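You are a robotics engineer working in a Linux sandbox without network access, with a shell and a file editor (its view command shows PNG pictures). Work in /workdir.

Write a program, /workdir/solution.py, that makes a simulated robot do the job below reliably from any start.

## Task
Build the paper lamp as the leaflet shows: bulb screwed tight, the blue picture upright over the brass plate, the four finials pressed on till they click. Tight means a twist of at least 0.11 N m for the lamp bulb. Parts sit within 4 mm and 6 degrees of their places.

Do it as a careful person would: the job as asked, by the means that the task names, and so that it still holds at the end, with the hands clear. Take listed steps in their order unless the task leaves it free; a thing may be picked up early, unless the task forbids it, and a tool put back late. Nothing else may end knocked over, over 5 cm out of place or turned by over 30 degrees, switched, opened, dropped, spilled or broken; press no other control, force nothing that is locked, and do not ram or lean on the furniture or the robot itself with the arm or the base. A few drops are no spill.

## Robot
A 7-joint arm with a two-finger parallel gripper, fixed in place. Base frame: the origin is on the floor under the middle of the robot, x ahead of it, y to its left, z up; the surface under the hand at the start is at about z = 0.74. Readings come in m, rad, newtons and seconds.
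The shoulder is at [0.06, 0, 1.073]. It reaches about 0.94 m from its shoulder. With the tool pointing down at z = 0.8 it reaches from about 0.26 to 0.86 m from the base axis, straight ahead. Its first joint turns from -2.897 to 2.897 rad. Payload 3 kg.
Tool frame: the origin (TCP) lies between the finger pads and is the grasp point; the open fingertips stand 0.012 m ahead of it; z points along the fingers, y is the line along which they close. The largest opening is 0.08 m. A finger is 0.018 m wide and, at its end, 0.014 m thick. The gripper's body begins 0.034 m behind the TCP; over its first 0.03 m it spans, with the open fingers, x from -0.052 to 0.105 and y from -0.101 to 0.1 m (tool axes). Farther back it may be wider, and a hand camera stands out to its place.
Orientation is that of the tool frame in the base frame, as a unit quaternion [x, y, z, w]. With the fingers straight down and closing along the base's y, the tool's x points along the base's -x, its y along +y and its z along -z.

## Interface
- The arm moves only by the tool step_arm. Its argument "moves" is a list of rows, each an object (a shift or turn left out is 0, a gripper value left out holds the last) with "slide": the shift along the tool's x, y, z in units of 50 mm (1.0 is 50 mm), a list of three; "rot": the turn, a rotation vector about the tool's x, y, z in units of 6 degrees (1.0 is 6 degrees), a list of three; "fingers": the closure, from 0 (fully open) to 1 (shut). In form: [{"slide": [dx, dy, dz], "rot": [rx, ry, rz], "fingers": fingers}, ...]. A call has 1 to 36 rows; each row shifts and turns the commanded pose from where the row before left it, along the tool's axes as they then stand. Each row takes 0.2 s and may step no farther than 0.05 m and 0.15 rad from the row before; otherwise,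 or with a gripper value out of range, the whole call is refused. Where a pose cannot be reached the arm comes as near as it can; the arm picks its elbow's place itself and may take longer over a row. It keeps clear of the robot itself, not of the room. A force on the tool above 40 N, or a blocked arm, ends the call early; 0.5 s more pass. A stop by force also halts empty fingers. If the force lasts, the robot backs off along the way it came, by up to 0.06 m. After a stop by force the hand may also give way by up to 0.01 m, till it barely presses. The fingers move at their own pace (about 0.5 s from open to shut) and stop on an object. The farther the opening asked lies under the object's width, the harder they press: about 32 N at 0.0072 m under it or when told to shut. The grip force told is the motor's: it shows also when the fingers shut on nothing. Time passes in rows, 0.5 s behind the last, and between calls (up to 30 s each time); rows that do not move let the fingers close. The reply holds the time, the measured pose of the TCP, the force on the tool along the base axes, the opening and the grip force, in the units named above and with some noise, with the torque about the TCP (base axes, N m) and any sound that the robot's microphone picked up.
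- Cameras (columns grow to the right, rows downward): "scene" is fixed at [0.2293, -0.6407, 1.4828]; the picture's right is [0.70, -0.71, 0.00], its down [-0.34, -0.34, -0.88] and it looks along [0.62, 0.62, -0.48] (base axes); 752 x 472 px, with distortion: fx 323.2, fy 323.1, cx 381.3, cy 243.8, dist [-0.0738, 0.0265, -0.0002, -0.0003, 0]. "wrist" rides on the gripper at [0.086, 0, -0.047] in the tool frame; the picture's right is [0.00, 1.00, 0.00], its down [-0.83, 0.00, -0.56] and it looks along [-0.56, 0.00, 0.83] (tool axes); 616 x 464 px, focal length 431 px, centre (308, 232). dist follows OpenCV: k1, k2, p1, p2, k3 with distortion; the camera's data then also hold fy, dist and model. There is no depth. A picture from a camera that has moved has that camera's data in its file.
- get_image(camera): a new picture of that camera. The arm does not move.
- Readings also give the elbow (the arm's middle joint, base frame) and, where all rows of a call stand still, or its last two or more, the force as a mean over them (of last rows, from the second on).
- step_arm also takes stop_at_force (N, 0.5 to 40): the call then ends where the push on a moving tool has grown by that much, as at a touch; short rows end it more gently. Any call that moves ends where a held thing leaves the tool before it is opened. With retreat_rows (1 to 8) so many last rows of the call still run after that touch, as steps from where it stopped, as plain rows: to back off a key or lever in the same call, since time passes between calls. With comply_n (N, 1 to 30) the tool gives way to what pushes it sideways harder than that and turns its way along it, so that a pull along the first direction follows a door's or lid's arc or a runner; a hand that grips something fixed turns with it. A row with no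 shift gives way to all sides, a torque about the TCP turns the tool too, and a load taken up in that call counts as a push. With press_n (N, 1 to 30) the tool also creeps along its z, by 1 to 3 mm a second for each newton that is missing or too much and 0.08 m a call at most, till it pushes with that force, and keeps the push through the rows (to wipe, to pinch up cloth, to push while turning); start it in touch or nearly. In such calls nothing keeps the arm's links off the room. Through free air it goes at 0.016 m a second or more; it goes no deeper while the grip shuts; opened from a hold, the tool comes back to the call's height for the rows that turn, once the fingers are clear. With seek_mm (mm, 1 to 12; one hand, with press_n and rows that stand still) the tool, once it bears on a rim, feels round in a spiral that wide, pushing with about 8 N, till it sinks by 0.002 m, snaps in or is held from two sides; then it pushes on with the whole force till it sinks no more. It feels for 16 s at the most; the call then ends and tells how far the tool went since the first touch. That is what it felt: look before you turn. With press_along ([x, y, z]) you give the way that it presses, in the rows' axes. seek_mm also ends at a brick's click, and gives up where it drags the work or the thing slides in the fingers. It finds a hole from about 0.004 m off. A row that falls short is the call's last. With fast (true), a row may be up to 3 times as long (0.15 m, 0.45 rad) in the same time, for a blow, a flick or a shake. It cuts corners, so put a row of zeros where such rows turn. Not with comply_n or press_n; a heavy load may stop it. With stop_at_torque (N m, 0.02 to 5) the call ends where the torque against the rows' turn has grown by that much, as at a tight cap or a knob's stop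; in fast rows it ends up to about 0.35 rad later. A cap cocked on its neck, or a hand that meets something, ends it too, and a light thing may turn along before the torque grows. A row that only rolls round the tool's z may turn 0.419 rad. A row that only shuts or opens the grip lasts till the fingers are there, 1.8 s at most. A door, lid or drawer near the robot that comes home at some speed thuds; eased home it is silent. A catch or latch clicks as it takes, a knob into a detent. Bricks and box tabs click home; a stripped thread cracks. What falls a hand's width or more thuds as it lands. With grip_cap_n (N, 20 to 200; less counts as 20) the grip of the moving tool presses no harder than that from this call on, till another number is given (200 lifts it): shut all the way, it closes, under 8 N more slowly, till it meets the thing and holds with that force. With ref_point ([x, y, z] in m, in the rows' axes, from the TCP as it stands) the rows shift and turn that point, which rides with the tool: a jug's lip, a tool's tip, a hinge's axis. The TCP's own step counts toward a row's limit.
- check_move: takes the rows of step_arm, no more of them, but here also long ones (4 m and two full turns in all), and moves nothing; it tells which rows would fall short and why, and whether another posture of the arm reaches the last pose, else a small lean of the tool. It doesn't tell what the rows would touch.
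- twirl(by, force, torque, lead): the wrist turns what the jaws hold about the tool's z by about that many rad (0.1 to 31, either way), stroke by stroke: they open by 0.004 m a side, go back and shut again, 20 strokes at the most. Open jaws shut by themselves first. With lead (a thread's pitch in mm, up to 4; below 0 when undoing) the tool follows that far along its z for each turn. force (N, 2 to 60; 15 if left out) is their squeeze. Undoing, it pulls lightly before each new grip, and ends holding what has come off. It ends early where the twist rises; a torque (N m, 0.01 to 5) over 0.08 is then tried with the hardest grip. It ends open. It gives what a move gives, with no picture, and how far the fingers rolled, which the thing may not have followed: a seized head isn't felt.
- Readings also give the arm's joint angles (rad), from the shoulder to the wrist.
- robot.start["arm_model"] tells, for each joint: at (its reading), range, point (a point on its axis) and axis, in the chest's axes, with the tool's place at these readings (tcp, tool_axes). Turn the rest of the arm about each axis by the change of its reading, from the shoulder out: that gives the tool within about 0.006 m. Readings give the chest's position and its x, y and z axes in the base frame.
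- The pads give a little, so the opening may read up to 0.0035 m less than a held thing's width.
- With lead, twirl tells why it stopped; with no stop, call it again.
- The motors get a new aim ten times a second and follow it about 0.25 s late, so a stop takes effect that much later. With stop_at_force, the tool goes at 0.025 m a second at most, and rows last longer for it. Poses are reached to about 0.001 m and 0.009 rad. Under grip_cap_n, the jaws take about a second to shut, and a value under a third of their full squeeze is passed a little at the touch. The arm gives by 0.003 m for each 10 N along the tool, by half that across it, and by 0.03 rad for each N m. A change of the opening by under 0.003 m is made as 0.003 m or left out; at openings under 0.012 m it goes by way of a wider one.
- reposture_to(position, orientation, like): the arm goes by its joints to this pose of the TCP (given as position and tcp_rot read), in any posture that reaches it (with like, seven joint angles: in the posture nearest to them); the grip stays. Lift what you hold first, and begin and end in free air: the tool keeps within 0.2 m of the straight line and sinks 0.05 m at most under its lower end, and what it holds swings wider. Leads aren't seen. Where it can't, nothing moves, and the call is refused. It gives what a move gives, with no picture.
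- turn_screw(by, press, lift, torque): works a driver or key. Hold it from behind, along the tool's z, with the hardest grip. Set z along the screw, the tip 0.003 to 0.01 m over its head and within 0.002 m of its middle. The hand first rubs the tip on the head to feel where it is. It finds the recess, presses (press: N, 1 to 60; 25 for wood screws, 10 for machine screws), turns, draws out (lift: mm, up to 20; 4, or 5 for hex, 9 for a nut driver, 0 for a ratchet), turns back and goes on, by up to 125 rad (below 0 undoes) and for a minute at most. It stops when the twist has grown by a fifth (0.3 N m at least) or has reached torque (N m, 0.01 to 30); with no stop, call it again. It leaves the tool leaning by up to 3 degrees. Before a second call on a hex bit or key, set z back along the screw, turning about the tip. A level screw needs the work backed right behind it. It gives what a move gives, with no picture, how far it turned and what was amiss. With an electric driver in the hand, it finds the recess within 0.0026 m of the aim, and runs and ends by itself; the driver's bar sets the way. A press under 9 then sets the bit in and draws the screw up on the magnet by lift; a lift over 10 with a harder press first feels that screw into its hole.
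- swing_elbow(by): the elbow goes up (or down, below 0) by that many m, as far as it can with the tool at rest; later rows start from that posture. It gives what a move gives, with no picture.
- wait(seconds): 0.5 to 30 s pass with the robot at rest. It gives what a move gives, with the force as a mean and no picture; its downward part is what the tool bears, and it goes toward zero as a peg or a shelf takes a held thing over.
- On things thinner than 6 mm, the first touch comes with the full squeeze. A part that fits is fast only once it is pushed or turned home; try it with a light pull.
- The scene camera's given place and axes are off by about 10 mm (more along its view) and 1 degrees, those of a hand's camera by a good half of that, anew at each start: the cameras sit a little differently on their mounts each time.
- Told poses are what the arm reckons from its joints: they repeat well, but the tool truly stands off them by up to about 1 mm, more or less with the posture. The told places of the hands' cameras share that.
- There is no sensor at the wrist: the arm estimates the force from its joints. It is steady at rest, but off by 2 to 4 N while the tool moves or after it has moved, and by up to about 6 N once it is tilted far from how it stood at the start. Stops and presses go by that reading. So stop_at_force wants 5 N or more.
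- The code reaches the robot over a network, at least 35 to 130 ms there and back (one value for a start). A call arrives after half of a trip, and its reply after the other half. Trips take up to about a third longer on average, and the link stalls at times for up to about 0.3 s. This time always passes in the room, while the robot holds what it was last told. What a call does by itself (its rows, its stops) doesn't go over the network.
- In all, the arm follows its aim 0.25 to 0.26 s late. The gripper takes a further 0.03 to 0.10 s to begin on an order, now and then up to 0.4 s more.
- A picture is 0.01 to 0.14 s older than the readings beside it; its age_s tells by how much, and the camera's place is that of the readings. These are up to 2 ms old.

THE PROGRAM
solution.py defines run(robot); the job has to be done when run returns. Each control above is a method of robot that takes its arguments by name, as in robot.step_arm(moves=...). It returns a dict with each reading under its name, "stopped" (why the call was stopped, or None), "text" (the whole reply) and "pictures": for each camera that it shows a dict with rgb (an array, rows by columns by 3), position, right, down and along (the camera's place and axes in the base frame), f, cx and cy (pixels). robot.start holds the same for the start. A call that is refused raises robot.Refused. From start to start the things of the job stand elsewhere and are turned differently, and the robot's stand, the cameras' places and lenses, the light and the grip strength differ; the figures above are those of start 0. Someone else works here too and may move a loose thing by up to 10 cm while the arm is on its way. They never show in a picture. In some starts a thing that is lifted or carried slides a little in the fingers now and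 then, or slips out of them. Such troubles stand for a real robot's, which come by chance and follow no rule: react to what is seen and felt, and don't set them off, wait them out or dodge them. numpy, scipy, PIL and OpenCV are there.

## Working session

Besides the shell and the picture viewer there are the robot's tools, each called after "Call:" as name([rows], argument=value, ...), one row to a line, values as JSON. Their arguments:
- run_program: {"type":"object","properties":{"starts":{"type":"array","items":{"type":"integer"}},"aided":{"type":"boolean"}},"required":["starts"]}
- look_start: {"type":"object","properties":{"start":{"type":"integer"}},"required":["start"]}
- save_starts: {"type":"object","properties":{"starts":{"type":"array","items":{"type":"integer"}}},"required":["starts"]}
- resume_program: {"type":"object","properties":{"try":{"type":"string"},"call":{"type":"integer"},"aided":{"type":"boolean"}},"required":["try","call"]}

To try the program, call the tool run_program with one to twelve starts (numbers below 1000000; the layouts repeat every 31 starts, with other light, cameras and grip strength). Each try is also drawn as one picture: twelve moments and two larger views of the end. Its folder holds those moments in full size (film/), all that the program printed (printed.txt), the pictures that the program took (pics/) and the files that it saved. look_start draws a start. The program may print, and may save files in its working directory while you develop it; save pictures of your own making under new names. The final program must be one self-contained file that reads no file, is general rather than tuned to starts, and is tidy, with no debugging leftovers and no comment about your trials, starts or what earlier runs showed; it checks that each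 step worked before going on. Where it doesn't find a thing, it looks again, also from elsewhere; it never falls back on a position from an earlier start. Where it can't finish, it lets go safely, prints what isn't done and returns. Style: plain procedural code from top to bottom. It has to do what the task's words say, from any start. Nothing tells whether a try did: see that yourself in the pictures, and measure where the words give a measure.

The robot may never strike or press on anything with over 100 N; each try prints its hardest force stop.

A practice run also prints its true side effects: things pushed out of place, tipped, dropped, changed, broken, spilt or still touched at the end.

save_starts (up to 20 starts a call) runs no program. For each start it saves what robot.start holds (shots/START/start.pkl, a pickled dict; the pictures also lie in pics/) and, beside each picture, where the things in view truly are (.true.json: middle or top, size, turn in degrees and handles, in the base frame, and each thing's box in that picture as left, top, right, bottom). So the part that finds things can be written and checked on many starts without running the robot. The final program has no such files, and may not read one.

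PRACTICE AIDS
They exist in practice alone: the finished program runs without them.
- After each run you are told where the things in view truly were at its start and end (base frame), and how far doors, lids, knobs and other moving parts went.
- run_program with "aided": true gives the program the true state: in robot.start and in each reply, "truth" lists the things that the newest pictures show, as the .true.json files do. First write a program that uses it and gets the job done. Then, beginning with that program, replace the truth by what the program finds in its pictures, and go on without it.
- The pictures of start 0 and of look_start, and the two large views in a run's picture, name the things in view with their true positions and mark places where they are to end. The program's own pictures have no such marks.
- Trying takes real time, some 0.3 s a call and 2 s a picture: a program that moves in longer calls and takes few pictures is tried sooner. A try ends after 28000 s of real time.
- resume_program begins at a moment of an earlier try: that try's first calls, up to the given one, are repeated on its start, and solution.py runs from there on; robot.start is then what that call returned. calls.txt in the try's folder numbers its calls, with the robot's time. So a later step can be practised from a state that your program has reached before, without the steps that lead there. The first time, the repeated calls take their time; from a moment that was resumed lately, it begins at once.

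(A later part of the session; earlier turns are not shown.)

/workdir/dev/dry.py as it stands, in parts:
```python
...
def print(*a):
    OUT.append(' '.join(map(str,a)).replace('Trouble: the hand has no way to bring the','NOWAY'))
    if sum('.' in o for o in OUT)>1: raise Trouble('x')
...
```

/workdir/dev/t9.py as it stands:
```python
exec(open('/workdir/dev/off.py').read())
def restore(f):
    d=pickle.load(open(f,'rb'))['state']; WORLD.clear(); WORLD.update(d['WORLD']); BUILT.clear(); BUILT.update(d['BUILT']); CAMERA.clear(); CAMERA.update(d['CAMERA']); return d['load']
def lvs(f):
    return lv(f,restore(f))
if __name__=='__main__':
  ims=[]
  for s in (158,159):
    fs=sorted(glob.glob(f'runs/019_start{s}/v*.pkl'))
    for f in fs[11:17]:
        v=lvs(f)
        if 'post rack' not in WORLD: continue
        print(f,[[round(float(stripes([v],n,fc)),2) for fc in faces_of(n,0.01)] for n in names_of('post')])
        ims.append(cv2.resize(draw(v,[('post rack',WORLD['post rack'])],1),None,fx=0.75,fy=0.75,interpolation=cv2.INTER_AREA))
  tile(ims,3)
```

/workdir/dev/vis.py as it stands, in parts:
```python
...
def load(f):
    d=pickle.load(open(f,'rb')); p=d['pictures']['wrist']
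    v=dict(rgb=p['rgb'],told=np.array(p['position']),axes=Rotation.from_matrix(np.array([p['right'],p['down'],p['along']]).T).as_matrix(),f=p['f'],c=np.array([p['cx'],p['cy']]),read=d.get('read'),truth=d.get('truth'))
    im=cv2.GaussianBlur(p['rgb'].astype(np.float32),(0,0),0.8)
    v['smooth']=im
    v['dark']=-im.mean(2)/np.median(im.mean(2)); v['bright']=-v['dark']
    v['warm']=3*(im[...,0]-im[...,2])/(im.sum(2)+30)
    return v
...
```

```bash
cd /workdir && cat src/60_job.py; cat dev/log.py; cat dev/ed.py
```

```text
# ---------------------------------------------------------------- making room

def spread_out(places, costs, spacing, count):
    """The cheapest of some places, no two of them closer than spacing."""
    chosen = []
    while len(chosen) < count and np.isfinite(costs).any():
        chosen.append(places[costs.argmin()])
        costs = np.where(np.linalg.norm(places - chosen[-1], axis=1) < spacing, np.inf, costs)
    return chosen


def loose_small():
    return [name for name in ("bulb", *FINIALS) if name in WORLD and name not in BUILT]


def foresee(site):
    """Puts a stand-in for the finished lamp at a site, or (None) takes it away. Returns the things that it replaces."""
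    WORLD.pop("lamp", None)
    if site is None:
        return ()
    WORLD["lamp"] = site @ shift(-Z * 0.033)
    return "base", "frame", "bulb", *POSTS, *PANELS


def awkwardness(name, site=None):
    """The cost of the best grip on a lying thing: as things stand, or beside the finished lamp at a site."""
    skip = (name, *foresee(site))
    costs = [rate_takes(WORLD[name] @ grips, width, skip)[1].min() for grips, width in shifting_grips(name)]
    foresee(None)
    return min(cost + 0.4 * rank for rank, cost in enumerate(costs))


def lamp_site():
    """The pose nearest to the base's at which the arm reaches all round the lamp, and past it to the finials."""
    base = WORLD["base"]
    centres = np.vstack([base[:3, 3], STATE["ground"] + Z * base[2, 3]])
    slab = centres[:, None] + np.mgrid[-0.08:0.081:0.02, -0.08:0.081:0.02, -0.025:0].reshape(3, -1).T @ base[:3, :3].T
    radius, moved = np.linalg.norm(centres[:, :2], axis=1), np.linalg.norm(centres - centres[0], axis=1)
    lacks = [radius - 0.73, 0.5 - radius, 0.225 - np.linalg.norm(centres - WORLD["frame"][:3, 3], axis=1),
             0.135 - distances(centres + Z * 0.1, POSTS + PANELS), 0.21 - distances(centres + Z * 0.18, ["leaflet"]),
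             centres[:, 0].min() + 0.04 * (moved > 0) - centres[:, 0]]
    blocked = (moved > 0) & (distances(slab, ["post rack", "panel rack", "block", "frame"]).min(1) < 0.012)
    crowded = sum(distances(slab, [name]).min(1) < 0.012 for name in loose_small())
    costs = 10 * np.maximum(lacks, 0).sum(0) + moved + (moved > 0) * (0.02 + 0.05 * crowded) + blocked
    sites = [pose_of(base[:3, :3], centre) for centre in spread_out(centres, np.where(costs < costs.min() + 0.35, costs, np.inf), 0.035, 20)]
    hemmed_in = [name for name in at_hand(FINIALS) if np.isinf(awkwardness(name))]
    return next((site for site in sites if all(np.isfinite(awkwardness(name, site)) for name in hemmed_in)), sites[0])


def better_places(name, wanted, site):
    """Poses for a lying thing in the most open places, and the cost of taking it there by one of the wanted grips."""
    middle, skip = middle_of(name), (name, *foresee(site))
    others = [other for other in WORLD if other not in (name, "table")]
    places = STATE["ground"] + Z * middle[2, 3]
    free, radius = distances(places, others), np.linalg.norm(places[:, :2], axis=1)
    hand, forearm = places + Z * 0.08, places * (0.8, 0.8, 1) + Z * 0.25
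    lacks = [2 * (0.06 - free), 0.12 - distances(hand, others), 0.1 - distances(forearm, others), 0.4 - radius, radius - 0.68]
    places = spread_out(places, np.where(free > 0.02 + GRIPS[kind_of(name)][1], np.maximum(lacks, 0).sum(0), np.inf), 0.08, 5)
    goals = np.array([upright(*place, yaw) for place in places for yaw in np.arange(12) * 30 * DEG]) @ invert(middle) @ WORLD[name]
    costs = np.min([rate_takes(goals @ grip, open_width(name), skip)[1] for grip in wanted], 0)
    foresee(None)
    return goals, np.minimum(costs, 5)


def shift_aside(name, wanted, site=None):
    """Lays a thing where the hand can take it by a wanted grip, now or beside the lamp at a site. Tells whether it could."""
    goals, costs = better_places(name, wanted, site)
    for grips, width in shifting_grips(name):
        grips = np.array(grips)[np.argsort(rate_takes(WORLD[name] @ grips, width, [name])[1])[:8]]
        cost, grip, joints, index = best_transfer(name, grips, width, goals, 0, costs)
        if np.isfinite(cost):
            take(name, grip, width, joints, anyhow=True)
            put_down(goals[index])
            return True
    return False


def clear_site(site):
    """Moves the small things that are where the base is to go, or that the hand could not get at beside the lamp."""
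    for name in loose_small():
        covered = apart(site, WORLD["base"]) > 0.004 and np.abs(apply(invert(site), middle_of(name)[:3, 3])[:2]).max() < 0.115
        if covered or name != "bulb" and awkwardness(name, site) > 1.8:
            shift_aside(name, sorted(grips_for(name), key=lambda grip: (WORLD[name] @ grip)[2, 2])[:6], site)


def make_room():
    site = lamp_site()
    clear_site(site)
    if apart(site, WORLD["base"]) > 0.004:
        cost, grip, joints, _ = best_transfer("base", grips_for("base"), open_width("base"), [site], 0)
        if np.isinf(cost):
            raise Trouble("the hand cannot get at the base")
        take("base", grip, open_width("base"), joints)
        put_down(site)
        clear_site(WORLD["base"])


# ---------------------------------------------------------------- building

def at_hand(names):
    names = [name for name in names if name in WORLD and name not in BUILT]
    if not names:
        raise Trouble("a part is not to be seen")
    return names


def fetch(names, seats):
    """Takes the handiest of some parts for the handiest of some seats, and returns that seat; None if there is no way."""
    goals = [WORLD["base"] @ seat for seat in seats]
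    plans = [(*best_transfer(name, grips_for(name), open_width(name), goals, DEPTHS[kind_of(name)]), name) for name in at_hand(names)]
    cost, grip, joints, index, name = min(plans, key=lambda plan: plan[0])
    if np.isfinite(cost):
        take(name, grip, open_width(name), joints)
        return seats[index]


def seat_cost(name, grip, seats):
    return rate_puts([WORLD["base"] @ seat @ grip for seat in seats], open_width(name), DEPTHS[kind_of(name)], [name])[1].min()


def lay_ready(names, seats):
    """Lays one of some finials, or the bulb, so that it can be taken by a grip that serves one of the seats."""
    for name in at_hand(names):
        wanted = [grip for grip in grips_for(name) if (WORLD[name] @ grip)[2, 2] < -0.6 and np.isfinite(seat_cost(name, grip, seats))]
        if wanted and shift_aside(name, wanted):
            return
    raise Trouble(f"the hand cannot get at the {kind_of(names[0])}")


def mount(names, seats):
    seat = fetch(names, seats)
    if seat is None and names == ["bulb"]:
        lay_ready(names, seats)
        seat = fetch(names, seats)
    if seat is None:
        raise Trouble(f"the hand has no way to bring the {kind_of(names[0])} to its seat")
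    put_in(seat)


def mount_finial(seats, other_seats):
    """A finial lies, so the hand comes to its peg from the side; where it cannot, it changes its grip on another peg."""
    for _ in range(3):
        parked = [name for name in at_hand(FINIALS) if WORLD[name][2, 3] > TABLE + 0.1]
        seat = fetch(parked or FINIALS, seats)
        if seat is not None:
            return put_in(seat)
        seat = fetch(FINIALS, other_seats) if other_seats and not parked else None
        if seat is not None:
            park(seat)
        else:
            lay_ready(FINIALS, seats + other_seats)
    raise Trouble("the hand has no way to bring the finial to its peg")


def tighten_bulb():
    def above(yaw):
        return from_above(apply(WORLD["bulb"], Z * 0.047), yaw)

    yaws = np.arange(12) * 30 * DEG
    index, joints = best_path([take_path(above(yaw)) for yaw in yaws], 0, open_width("bulb"), ["bulb"])
    fingers(open_width("bulb"))
    travel(take_path(above(yaws[index]))[0], joints[0])
    expect("base", [look()])
    start = above(yaws[index])
    slide(start, 0.005, stop_at_force=10)
    for _ in range(4):
        tight = STATE["tight"] = "rose to the torque" in call("twirl", by=25, force=15, torque=0.2, lead=3)["text"]
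        if tight:
            break
    STATE["aim"] = measured()
    sunk = start[2, 3] - measured()[2, 3]
    BUILT["bulb"] = shift(Z * 0.001) if tight else shift(-Z * sunk) @ BUILT["bulb"]
    WORLD.update(with_parts("base", WORLD["base"]))
    fingers(0.06)
    nudge(Z * 0.07)
    if not tight:
        raise Trouble("the bulb does not get tight")


def far_first(seats):
    return sorted(seats, key=lambda seat: -np.linalg.norm((WORLD["base"] @ seat)[:2, 3]))


def spun(seat, count):
    return [seat @ turn(Z * 2 * np.pi * index / count) for index in range(count)]


def recover():
    """Puts back what the hand holds, and looks for the loose things again."""
    if STATE["load"]:
        put_back()
    if "picture" in STATE:
        look_again()


def persist(step, *arguments):
    """Does a step; after trouble it recovers and tries again."""
    for attempt in range(6):
        STATE["attempt"] = attempt
        try:
            if attempt:
                recover()
            return step(*arguments)
        except Trouble as trouble:
            print(f"Trouble: {trouble}.")
    raise Trouble("the trouble does not pass")


def stand_clear():
    """Puts back what the hand holds, or else sets it on whatever is below, and raises the hand."""
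    with suppress(Trouble):
        if STATE["load"]:
            put_back()
    with suppress(Trouble):
        if STATE["load"]:
            nudge(-Z * 0.5, 0.005, stop_at_force=6)
            let_go(measured() @ STATE["load"][1])
    with suppress(Trouble):
        nudge(Z * 0.05, stop_at_force=10)


def build():
    persist(take_stock)
    persist(make_room)
    persist(mount, ["bulb"], spun(shift(Z * 0.01), 18))
    persist(tighten_bulb)
    corners = [turn(Z * side * QUARTER) @ shift((-0.06, -0.06, 0)) for side in range(4)]
    sides = [turn(Z * side * QUARTER) @ shift((0, -0.06, 0)) for side in range(4)]
    for seat in far_first(corners):
        persist(mount, POSTS, [seat])
    lattices = [name for name in PANELS if name != STATE["picture"]]
    for seat in far_first(sides[1:]):
        persist(mount, lattices, [seat])
    persist(mount, [STATE["picture"]], sides[:1])
    persist(mount, ["frame"], spun(shift(Z * 0.16), 2))
    sideways = [from_above(Z * 0.013, 0, pitch) for pitch in (QUARTER, -QUARTER)]
    pegs = sorted((spun(shift(Z * 0.172) @ corner, 16) for corner in far_first(corners)),
                  key=lambda seats: -min(seat_cost("finial", grip, seats) for grip in sideways))
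    for index, seats in enumerate(pegs):
        persist(mount_finial, seats, sum(pegs[index + 1:], []))


def run(robot):
    STATE.update(robot=robot, reply=robot.start, load=None, snapped=False, tight=False, attempt=0)
    STATE["aim"] = measured()
    load_arm(robot.start)
    CAMERA.update(mount=invert(measured()) @ camera_pose(robot.start["pictures"]["wrist"]), error=np.eye(4))
    WORLD["table"] = shift(Z * TABLE)
    try:
        build()
        missing = inspect(PARTS[1:])
    except Trouble:
        stand_clear()
        missing = [name for name in PARTS if name not in BUILT]
    undone = [f"the {name.replace(':', ' ')} is not in place" for name in missing] + ["the bulb is not tight"] * (not STATE["tight"])
    print(f"Not done: {'; '.join(undone)}." if undone else "The lamp is built.")


# ---- dev logging (appended after src)
import pickle, time, builtins, json
np.set_printoptions(precision=2, suppress=True, linewidth=220)
_LOG=open('log.txt','w')
def L(*a):
    builtins.print('%6.1f'%STATE['reply']['clock'],*a,file=_LOG); _LOG.flush()
def print(*a):
    L('PRINT',*a); builtins.print('%.0f'%STATE['reply']['clock'],*a)
_STD=('clock','position','tcp_rot','contact_force','ft_torque','grip_width','grasp_force','joint angles','elbow','chest position','chest axes','mean force',"joints allow a turn about the tool's z of")
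_N=[0]; _TR={}
_KIND={'paper lamp base':'base','lamp post':'post','white lattice panel':'panel','blue picture panel':'panel','lamp top frame':'frame','lamp bulb':'bulb','brass finial':'finial'}
_MID={'base':-0.006,'post':0.0835,'panel':0.079,'frame':0.029,'bulb':0.033,'finial':0.016}
def _truth(r):
    T=r.get('truth') or []
    return T['things'] if isinstance(T,dict) else T
class _Robot:
    def __init__(s,r): s.r=r; s.start=r.start; s.Refused=r.Refused
    def __getattr__(s,k):
        def f(**a):
            _N[0]+=1; r=getattr(s.r,k)(**a)
            if k=='get_image':
                r['read']={k:v for k,v in STATE['reply'].items() if k not in('pictures',)}; r['state']=dict(WORLD=dict(WORLD),BUILT=dict(BUILT),CAMERA=dict(CAMERA),load=STATE['load'],HOMES=dict(HOMES),STATE={k:v for k,v in STATE.items() if k not in('robot','reply')})
                pickle.dump(r,open('v%03d.pkl'%_N[0],'wb')); _TR['now']=_truth(r); L('  #%d picture'%_N[0])
            elif k!='wait':
                x=[l[:75] for l in r['text'].split('\n') if l.split(':')[0] not in _STD and l.strip() and not l.startswith('truth')]
                o={q:v for q,v in a.items() if q not in('moves','position','orientation','like','press_along')}
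                L('  #%d'%_N[0],k[:4],o or '',np.array(r['position'])*1000,'F',np.array(r['contact_force']).round(0),'g %.1f'%(r['grip_width']*1000),x or '')
            return r
        return f
def _vs(name,pose):
    k=kind_of(name); T=[t for t in _TR.get('now',[]) if _KIND.get(t['name'])==k]
    if not T: return ''
    m=apply(pose,Z*_MID[k]); t=min(T,key=lambda t:np.linalg.norm(m-t['centre']))
    return 'est-true %s dyaw %.1f tilt est %.1f true %s'%((m-t['centre'])*1000,wrap(yaw_of(pose)-t['yaw']*DEG)/DEG,np.arccos(min(pose[2,2],1))/DEG,t['tilt'])
def _wrap(fn,before=None,after=None):
    f=globals()[fn]
    def g(*a,**k):
        if before: before(*a,**k)
        r=f(*a,**k)
        if after: after(r,*a,**k)
        return r
    globals()[fn]=g
_F=[]
_wrap('fit',after=lambda r,*a,**k:_F.append((round(float(r[1]),2),int(r[2]))))
_wrap('follow',after=lambda r,n,v,*a:L('follow',n,r,_F[-1:],_vs(n,WORLD[n]) if len(v)==1 else ''))
_wrap('search',before=lambda *a:_F.clear(),after=lambda r,n,v:L('search',n,r,sorted(_F)[::-1][:3],WORLD[n][:3,3]*1000 if r else ''))
def _cl0(v): _TR['held']=STATE['load'][1]; _F.clear()
def _cl1(r,v):
    d=STATE['load'][1]@invert(_TR['held']); L('load',STATE['load'][0],_F,'change',d[:3,3]*1000,Rotation.from_matrix(d[:3,:3]).as_rotvec()/DEG,_vs(STATE['load'][0],v['tool']@STATE['load'][1]))
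_wrap('check_load',_cl0,_cl1)
_wrap('take',before=lambda n,g,w,j,**k:L('TAKE',n,'at',WORLD[n][:3,3]*1000,'lean %.0f'%(np.arccos(min(1,-(WORLD[n]@g)[2,2]))/DEG),'skew %.0f'%(np.arcsin(min(1,abs(g[2,1])))/DEG),'w %.0f'%(w*1000)))
_wrap('lower',after=lambda r,*a:L('lower rest %.1f'%(r*1000)))
_wrap('enter',after=lambda r,g,*a:L('enter',r,'%.1f'%(height_over(g)*1000)))
_wrap('sits_right',after=lambda r,n,v,*a:L('sits',n,r,_F[-1]))
_wrap('put_down',before=lambda g:L('PUT DOWN',g[:3,3]*1000))
_wrap('turn_to_match',after=lambda r,n,s,p:L('match',n,np.array(s),r))
_wrap('lamp_site',after=lambda r:L('SITE',r[:3,3]*1000,'from',WORLD['base'][:3,3]*1000))
_wrap('take_stock',after=lambda r,*a:pickle.dump(dict(WORLD=dict(WORLD),ground=STATE['ground'],picture=STATE['picture'],start={k:v for k,v in STATE['robot'].start.items() if k!='pictures'},reply={k:v for k,v in STATE['reply'].items() if k!='pictures'},CAMERA=dict(CAMERA)),open('stock.pk','wb')))
_run=run
def run(robot):
    t=time.time(); _run(_Robot(robot)); L('real',time.time()-t)
def sub(f,a,b):
    f='/workdir/'+f; s=open(f).read(); assert s.count(a)==1,(f,s.count(a),a); open(f,'w').write(s.replace(a,b))
def redef(f,name,new):
    import re
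    f='/workdir/'+f; s=open(f).read(); m=re.search(r'^def %s\(.*?(?=\n\n\n|\Z)'%name,s,re.S|re.M); assert m,name
    open(f,'w').write(s[:m.start()]+new.strip('\n')+('\n' if m.end()==len(s) else '')+s[m.end():] if new else s[:m.start()]+s[m.end()+3:])
```

```bash
cd /workdir && ls; cat dev/lg.sh; cat dev/t23.py; ls tries 2>/dev/null | tail -30
```

```text
dev
pics
runs
shots
solution.py
src
src_020
src_024
src_025
src_old
start0
# lg.sh RUNDIR FROM TO [all]: compact log
f=$(ls -d /workdir/runs/*_start$1 | tail -1)/log.txt
awk -v a=$2 -v b=$3 '$1>=a && $1<=b' $f | if [ -n "$4" ]; then cat; else grep -v "picture$" | grep -v "step  \[\|repo  \["; fi | sed "s/stopped in row \([0-9]*\): the force on the tool changed.*/STOP\1/; s/'stop_at_force'/saf/; s/est-true/e-t/; s/tilt est/tilt/; s/  */ /g" | cut -c1-170
# panel slide visibility
__name__='x'
exec(open('/workdir/dev/t9.py').read())
np.set_printoptions(precision=2)
for d in sum((sorted(glob.glob(g)) for g in sys.argv[1:]),[]):
    for f in sorted(glob.glob(d+'/v*.pkl')):
        r=pickle.load(open(f,'rb')); ld=r['state']['load']
        if not ld or kind_of(ld[0])!='panel' or int(f[-7:-4])>590: continue
        STATE['attempt']=0; CAMERA.clear(); v=lvs(f); HOMES.update(r['state']['HOMES']); pose=v['tool']@ld[1]; tool=v['tool']
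        T=r['truth']; T=T['things'] if isinstance(T,dict) else T; m=apply(pose,Z*0.079); t=min((t for t in T if 'panel' in t['name']),key=lambda t:np.linalg.norm(m-t['centre']))
        e=(m-t['centre'])[2]*1000
        level = upright(*tool[:3, 3], np.arctan2(-tool[0, 1], tool[1, 1]))
        fits=[fit([v],ld[0],shift(-Z*s)@pose,(0.0005,0.0003,0.001,0.002,0.0005,0.0005),0.004,level) for s in np.arange(0,0.025,0.004)]
        sh=np.array([x[1] for x in fits]); b=sh.argmax()
        if e>2.5 or b>1: print(f[5:],'true %.1f'%e,'best %.1f'%((pose-fits[b][0])[2,3]*1000),sh)
```

```bash
cd /workdir && ls runs | tail -15; d=$(ls -d runs/*_start257 | tail -1); grep -n "TAKE finial\|press_n\|PRINT" $d/log.txt | cut -c1-200; echo; for f in runs/02[3-7]*/log.txt; do n=$(grep -c "press_n': 30" $f); [ $n -gt 0 ] && echo $f $n; done; grep -h "press_n': 20" runs/02[3-7]*/log.txt | wc -l;  grep -h "press_n': 20" runs/02[3-7]*/log.txt | grep -c snap; grep -h snap runs/02[3-7]*/log.txt | grep -v press_n | wc -l
```

```text
025_start246
025_start247
026_start222
027_start110
027_start114
027_start249
027_start255
027_start257
027_start259
027_start261
027_start262
027_start267
027_start268
027_start79
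027_start83
51:  94.0 TAKE finial:2 at [787.7   59.69 749.  ] lean 0 skew 0 w 34
98: 166.7 PRINT Trouble: the bulb has moved.
410: 672.6 TAKE finial:2 at [513.59 337.85 748.99] lean 15 skew 0 w 34
436: 705.0   #371 step {'press_n': 20} [702.5 196.4 957.6] F [-3.  0. 21.] g 16.4 ['heard: snap']
439: 710.5 TAKE finial:3 at [532.2  274.63 748.99] lean 0 skew 0 w 34
468: 751.9   #399 step {'press_n': 20} [716.1  66.5 955.1] F [-4. -0. 21.] g 17.0 
469: 754.5   #400 step {'press_n': 30} [716.6  66.3 955. ] F [-5. -1. 30.] g 17.0 
473: 760.5 TAKE finial:0 at [650.29 271.55 749.  ] lean 15 skew 15 w 34
498: 794.8 TAKE finial:0 at [585.27 305.52 748.99] lean 0 skew 0 w 34
525: 826.9   #449 step {'press_n': 20} [595.1  54.2 954.7] F [-2.  1. 19.] g 16.6 ['heard: snap']
528: 832.8 TAKE finial:1 at [504.21 164.53 748.99] lean 30 skew 15 w 34
558: 874.5 TAKE finial:1 at [538.08 402.8  748.99] lean 0 skew 0 w 34
582: 904.9   #499 step {'press_n': 20} [580.7 182.6 954.8] F [-2.  0. 23.] g 16.7 ['heard: snap']
625: 929.2 PRINT Not done: the finial 3 is not in place.

runs/025_start225/log.txt 1
runs/025_start235/log.txt 1
runs/027_start257/log.txt 1
100
97
15
```

```bash
cd /workdir && d=$(ls -d runs/*_start257 | tail -1); sed -n 420,472p $d/log.txt | cut -c1-200; for s in 025_start225 025_start235; do grep -B6 -A5 "press_n': 30" runs/$s/log.txt | cut -c1-200; echo; done; grep -h snap runs/02[3-7]*/log.txt | grep -v press_n | cut -c1-200
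```

```text
 686.0   #358 step  [ 499.6  329.  1039.5] F [ 1.  0. -3.] g 16.7 
 688.7   #359 repo  [ 573.6  299.6 1040.2] F [-1. -1. -1.] g 16.7 
 690.1   #360 repo  [ 650.5  241.4 1040.5] F [-0. -1. -3.] g 16.7 
 691.5   #361 repo  [ 701.9  197.1 1039.9] F [-1.  0. -5.] g 16.7 
 692.8   #362 step  [ 702.3  197.5 1003.4] F [-1. -2. -3.] g 16.7 
 695.0   #364 picture
 695.0 load finial:2 [(0.77, 123), (0.73, 116), (0.64, 95), (0.33, 46), (0.36, 48), (0.77, 118)] change [-0.56 -0.1  -0.  ] [-0.  0. -0.] est-true [-0.7   0.13 -1.01] dyaw 152.1 tilt est 0.2 true 0
 695.0 follow base True [(0.68, 648)] est-true [ 0.15 -1.    0.1 ] dyaw -0.0 tilt est 0.0 true 0
 695.0   #365 step {'stop_at_force': 8} [701.7 197.3 988.3] F [ 0. -1. -3.] g 16.7 
 696.6   #366 step  [701.6 195.9 985.9] F [-1.  0. -2.] g 16.7 
 697.4   #367 step  [701.7 197.2 984.1] F [-2. -0. -3.] g 16.7 
 698.1   #368 step  [701.9 197.3 981.5] F [-1. -2. -3.] g 16.7 
 698.9   #369 step {'stop_at_force': 5} [702.6 196.1 963.6] F [-1. -1. -3.] g 16.7 
 703.5 enter True 2.6
 703.5   #370 step {'stop_at_force': 6} [702.1 195.8 963.1] F [ 0. -0. -1.] g 16.7 ['stopped in row 5: the force on the tool changed by as much as was asked; th']
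 705.0 lower rest 2.1
 705.0   #371 step {'press_n': 20} [702.5 196.4 957.6] F [-3.  0. 21.] g 16.4 ['heard: snap']
 707.5   #372 step  [703.1 196.3 957.7] F [-0. -1. -1.] g 34.4 
 708.9   #373 step  [695.2 253.5 960.6] F [-1. -2. -3.] g 34.4 
 710.5 TAKE finial:3 at [532.2  274.63 748.99] lean 0 skew 0 w 34
 710.5   #374 step  [695.4 253.3 961. ] F [-1. -2. -2.] g 34.4 
 711.5   #375 repo  [680.6 244.2 961.4] F [ 0. -2. -2.] g 34.4 
 713.5   #376 repo  [650.9 247.3 962.4] F [ 1. -0. -3.] g 34.4 
 715.0   #377 repo  [614.9 257.4 962.1] F [ 0. -2. -2.] g 34.4 
 716.4   #378 repo  [575.8 265.3 962.2] F [ 0. -2. -2.] g 34.4 
 717.8   #379 repo  [538.8 263.2 980.6] F [ 1. -0. -3.] g 34.4 
 719.3   #380 step  [539.1 263.9 824.6] F [ 0.  0. -2.] g 34.4 
 722.3   #382 picture
 722.3 follow finial:3 True [(0.84, 152)] est-true [ 0.61 -0.46 -0.01] dyaw -179.3 tilt est 90.0 true 91
 722.3   #383 step  [539.5 263.6 789.1] F [ 1. -0. -1.] g 34.4 
 723.6   #384 step {'stop_at_force': 10} [539.1 262.8 753.8] F [1. 1. 0.] g 34.4 
 725.7   #385 step  [539.  262.8 753.7] F [1. 1. 0.] g 17.0 
 726.7   #386 step  [538.9 262.8 793.7] F [ 1. -1. -2.] g 17.0 
 728.2   #387 step  [ 538.6  262.5 1159.9] F [ 1. -2. -3.] g 17.0 
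 732.4   #388 repo  [ 607.3  210.  1116.6] F [ 0.  2. -2.] g 17.0 
 735.6   #389 repo  [ 715.7   66.3 1160.1] F [-2.  2. -3.] g 17.0 
 738.8   #390 step  [ 715.4   65.5 1001.3] F [-1.  1. -2.] g 17.0 
 741.8   #392 picture
 741.8 load finial:3 [(0.82, 110), (0.84, 113), (0.22, 32), (0.37, 78), (0.43, 91), (0.84, 112)] change [ 0.01 -0.01  0.12] [ 0.  0. -0.] est-true [-1.21 -0.1   0.24] dyaw 179.0 tilt est 0.0 true 1
 741.8 follow base True [(0.57, 231)] est-true [-0.04 -0.77  0.09] dyaw -0.0 tilt est 0.0 true 0
 741.8   #393 step {'stop_at_force': 8} [715.6  65.8 985.8] F [-0. -0. -2.] g 17.0 
 743.4   #394 step  [715.3  65.4 983.3] F [-1.  1. -2.] g 17.0 
 744.1   #395 step  [715.8  66.6 981.8] F [-1. -0. -2.] g 17.0 
 744.9   #396 step  [715.5  65.5 979.5] F [-1.  1.  1.] g 17.0 
 745.6   #397 step {'stop_at_force': 5} [715.8  66.1 960.2] F [-2.  0.  2.] g 17.0 
 750.4 enter True 1.9
 750.4   #398 step {'stop_at_force': 6} [715.8  66.5 960.3] F [-2.  1. -2.] g 17.0 ['stopped in row 5: the force on the tool changed by as much as was asked; th']
 751.9 lower rest 2.0
 751.9   #399 step {'press_n': 20} [716.1  66.5 955.1] F [-4. -0. 21.] g 17.0 
 754.5   #400 step {'press_n': 30} [716.6  66.3 955. ] F [-5. -1. 30.] g 17.0 
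 757.0   #401 step {'stop_at_force': 6} [716.2  66.5 955.3] F [-1.  1. -1.] g 17.0 ['stopped in row 2: the force on the tool changed by as much as was asked; th']
 758.0   #402 step  [715.1  65.5 955.3] F [ 0.  1. -1.] g 34.1 
 758.9   #403 step  [721.5   5.9 954.8] F [-1.  1. -3.] g 34.0 
 812.6   #405 step  [490.   62.1 979.3] F [1. 0. 3.] g 17.0 
 813.5   #406 step {'stop_at_force': 5} [490.1  62.4 960.2] F [ 0. -1.  4.] g 17.0 ['stopped in row 21: the force on the tool changed by as much as was asked; t']
 818.6 enter True 2.4
 818.6   #407 step {'stop_at_force': 6} [489.8  62.  960.2] F [0. 1. 4.] g 17.0 ['stopped in row 3: the force on the tool changed by as much as was asked; th']
 819.9 lower rest 2.4
 819.9   #408 step {'press_n': 20} [490.2  62.  956.4] F [-1.  0. 18.] g 17.0 
 822.6   #409 step {'press_n': 30} [490.5  61.9 955. ] F [-1.  2. 31.] g 17.0 
 825.2   #410 step {'stop_at_force': 6} [490.   61.7 955.1] F [1. 1. 4.] g 17.0 ['stopped in row 2: the force on the tool changed by as much as was asked; th']
 826.3   #411 step  [489.6  62.  955.4] F [ 1. -1.  8.] g 33.7 
 827.3   #412 step  [474.6   4.  954.6] F [0. 1. 1.] g 34.0 
 828.8 TAKE finial:2 at [508.24 365.8  749.  ] lean 0 skew 0 w 34
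 828.8   #413 step  [474.7   4.3 954.9] F [-0.  1.  2.] g 34.0 

 917.2   #506 step {'stop_at_force': 5} [531.2 306.6 960.2] F [-1.  0.  3.] g 16.8 
 921.8 enter True 2.4
 921.8   #507 step {'stop_at_force': 6} [531.7 306.8 960.3] F [-2.  0.  1.] g 16.8 ['stopped in row 4: the force on the tool changed by as much as was asked; th']
 923.3   #508 step {'stop_at_force': 9} [532.4 306.9 960.2] F [-1. -0.  0.] g 16.8 ['stopped in row 6: the force on the tool changed by as much as was asked; th']
 925.0 lower rest 2.4
 925.0   #509 step {'press_n': 20} [532.3 306.5 955.5] F [-0.  1. 18.] g 16.8 
 927.6   #510 step {'press_n': 30} [532.3 306.7 955.3] F [-1.  0. 29.] g 16.8 
 930.2   #511 step {'stop_at_force': 6} [532.3 306.7 955.7] F [1. 0. 1.] g 16.8 ['stopped in row 2: the force on the tool changed by as much as was asked; th']
 931.2   #512 step  [532.1 306.  955.5] F [ 1.  0. -1.] g 34.0 
 932.1   #513 step  [500.7 358.3 955.6] F [ 0.  0. -1.] g 34.0 
 933.5 TAKE finial:1 at [411.38 -91.93 749.  ] lean 15 skew 0 w 34
 933.5   #514 step  [500.8 358.2 955.7] F [ 0.  0. -0.] g 34.0 

 609.6   #314 step {'stop_at_force': 13} [647.7 156.  955.8] F [-2. -0. -0.] g 17.2 ['heard: snap', 'stopped in row 11: the force on the tool changed by as much as was asked; t']
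 726.5   #387 step {'stop_at_force': 13} [482.8 222.7 961.2] F [-2.  3. -1.] g 16.5 ['heard: snap', 'stopped in row 7: the force on the tool changed by as much as was asked; th']
 771.3   #418 step {'stop_at_force': 13} [804.8 118.5 963. ] F [-1.  1.  0.] g 17.0 ['heard: snap', 'stopped in row 11: the force on the tool changed by as much as was asked; t']
 926.3   #516 step {'stop_at_force': 13} [739.2  11.4 959.8] F [-2.  3. -2.] g 17.3 ['heard: snap', 'stopped in row 9: the force on the tool changed by as much as was asked; th']
 610.1   #311 step {'stop_at_force': 13} [630.5 101.6 962.3] F [ 1. -2.  0.] g 17.2 ['heard: snap', 'stopped in row 8: the force on the tool changed by as much as was asked; th']
 894.1   #508 step {'stop_at_force': 13} [545.6  52.9 961. ] F [-3.  4.  0.] g 16.2 ['heard: snap', 'stopped in row 6: the force on the tool changed by as much as was asked; th']
 859.5   #455 step {'stop_at_force': 13} [621.8 213.9 960.8] F [ 2. -1. -1.] g 16.6 ['heard: snap', 'stopped in row 7: the force on the tool changed by as much as was asked; th']
 867.6   #455 step {'stop_at_force': 13} [653.7  21.9 960.3] F [-4. -2.  2.] g 16.5 ['heard: snap', 'stopped in row 7: the force on the tool changed by as much as was asked; th']
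 695.2   #367 step {'stop_at_force': 13} [766.  210.1 963.2] F [ 2.  0. -2.] g 16.7 ['heard: snap', 'stopped in row 9: the force on the tool changed by as much as was asked; th']
 933.0   #518 step {'stop_at_force': 13} [ 693.7 -115.4  962.4] F [-1. -4. -1.] g 17.0 ['heard: snap', 'stopped in row 9: the force on the tool changed by as much as was asked; th']
 822.7   #450 step {'stop_at_force': 13} [717.8  13.8 960.5] F [ 1. -1. -1.] g 16.7 ['heard: snap', 'stopped in row 9: the force on the tool changed by as much as was asked; th']
 904.1   #506 step {'stop_at_force': 13} [577.1 123.6 960.1] F [2. 1. 1.] g 16.9 ['heard: snap', 'stopped in row 7: the force on the tool changed by as much as was asked; th']
 771.1   #402 step {'stop_at_force': 13} [777.3 -64.7 959.2] F [ 4.  1. -0.] g 16.8 ['heard: snap', 'stopped in row 10: the force on the tool changed by as much as was asked; t']
 805.7   #425 step {'stop_at_force': 13} [653.8  44.6 959.3] F [ 4. -1. -3.] g 17.2 ['heard: snap', 'stopped in row 8: the force on the tool changed by as much as was asked; th']
 884.5   #455 step {'stop_at_force': 13} [638.1 230.2 959.7] F [ 1.  4. -3.] g 16.3 ['heard: snap', 'stopped in row 8: the force on the tool changed by as much as was asked; th']
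```

```bash
cd /workdir && ls runs/025_start225 | grep -v pkl; cat runs/025_start225/printed.txt | tail -5; cat runs/025_start235/printed.txt | tail -5; grep -c snap runs/025_start225/log.txt runs/025_start235/log.txt; cat > dev/fin.py <<'E'
import pickle,glob,sys
for d in sys.argv[1:]:
    fs=sorted(glob.glob(d+'/v*.pkl'),key=lambda f:int(f.split('/v')[-1][:-4]))
    for f in fs[-3:]:
        r=pickle.load(open(f,'rb')); T=r.get('truth') or []; T=T['things'] if isinstance(T,dict) else T
        print(f,[(t['centre'],t['tilt']) for t in T if 'finial' in t['name']])
E
python3 dev/fin.py runs/025_start225 runs/025_start235; grep -n "press_n\|snap" runs/025_start225/log.txt runs/025_start235/log.txt | cut -c1-180
```

```text
calls.txt
film
film.png
log.txt
pics
printed.txt
solution.py
stock.pk
943 The lamp is built.
55 Trouble: the leaflet is not to be seen.
821 Trouble: the fingers did not get hold of the finial.
994 The lamp is built.
runs/025_start225/log.txt:3
runs/025_start235/log.txt:3
runs/025_start225/v477.pkl [([0.608, 0.037, 0.962], 0), ([0.638, 0.153, 0.962], 0), ([0.492, 0.067, 0.963], 0), ([0.522, 0.183, 0.962], 0)]
runs/025_start225/v480.pkl [([0.608, 0.037, 0.962], 0), ([0.638, 0.153, 0.962], 0), ([0.492, 0.067, 0.963], 0), ([0.522, 0.183, 0.962], 0)]
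runs/025_start225/v483.pkl [([0.608, 0.037, 0.962], 0), ([0.638, 0.153, 0.962], 0), ([0.492, 0.067, 0.963], 0), ([0.522, 0.183, 0.962], 0)]
runs/025_start235/v543.pkl [([0.533, 0.303, 0.963], 0), ([0.65, 0.273, 0.962], 0), ([0.62, 0.156, 0.962], 0), ([0.504, 0.187, 0.962], 0)]
runs/025_start235/v546.pkl [([0.533, 0.303, 0.963], 0), ([0.65, 0.273, 0.962], 0), ([0.62, 0.156, 0.962], 0), ([0.504, 0.187, 0.962], 0)]
runs/025_start235/v549.pkl [([0.533, 0.303, 0.963], 0), ([0.65, 0.273, 0.962], 0), ([0.62, 0.156, 0.962], 0), ([0.504, 0.187, 0.962], 0)]
runs/025_start225/log.txt:454: 777.7   #385 step {'press_n': 20} [645.2 147.8 964.1] F [ 0.  1. 20.] g 17.0 ['heard: snap']
runs/025_start225/log.txt:481: 819.9   #408 step {'press_n': 20} [490.2  62.  956.4] F [-1.  0. 18.] g 17.0 
runs/025_start225/log.txt:482: 822.6   #409 step {'press_n': 30} [490.5  61.9 955. ] F [-1.  2. 31.] g 17.0 
runs/025_start225/log.txt:518: 873.4   #441 step {'press_n': 20} [608.8  31.7 958.6] F [ 2.  0. 20.] g 16.7 ['heard: snap']
runs/025_start225/log.txt:549: 918.2   #468 step {'press_n': 20} [518.7 187.7 955.7] F [ 1. -2. 18.] g 16.7 ['heard: snap']
runs/025_start235/log.txt:484: 797.1   #425 step {'press_n': 20} [650.3 277.7 959. ] F [ 1.  2. 20.] g 17.2 ['heard: snap']
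runs/025_start235/log.txt:548: 886.0   #485 step {'press_n': 20} [503.9 182.5 958.5] F [-4. -0. 20.] g 16.4 ['heard: snap']
runs/025_start235/log.txt:576: 925.0   #509 step {'press_n': 20} [532.3 306.5 955.5] F [-0.  1. 18.] g 16.8 
runs/025_start235/log.txt:577: 927.6   #510 step {'press_n': 30} [532.3 306.7 955.3] F [-1.  0. 29.] g 16.8 
runs/025_start235/log.txt:605: 967.8   #534 step {'press_n': 20} [621.7 150.1 959.2] F [-2. -2. 16.] g 16.8 ['heard: snap']
```

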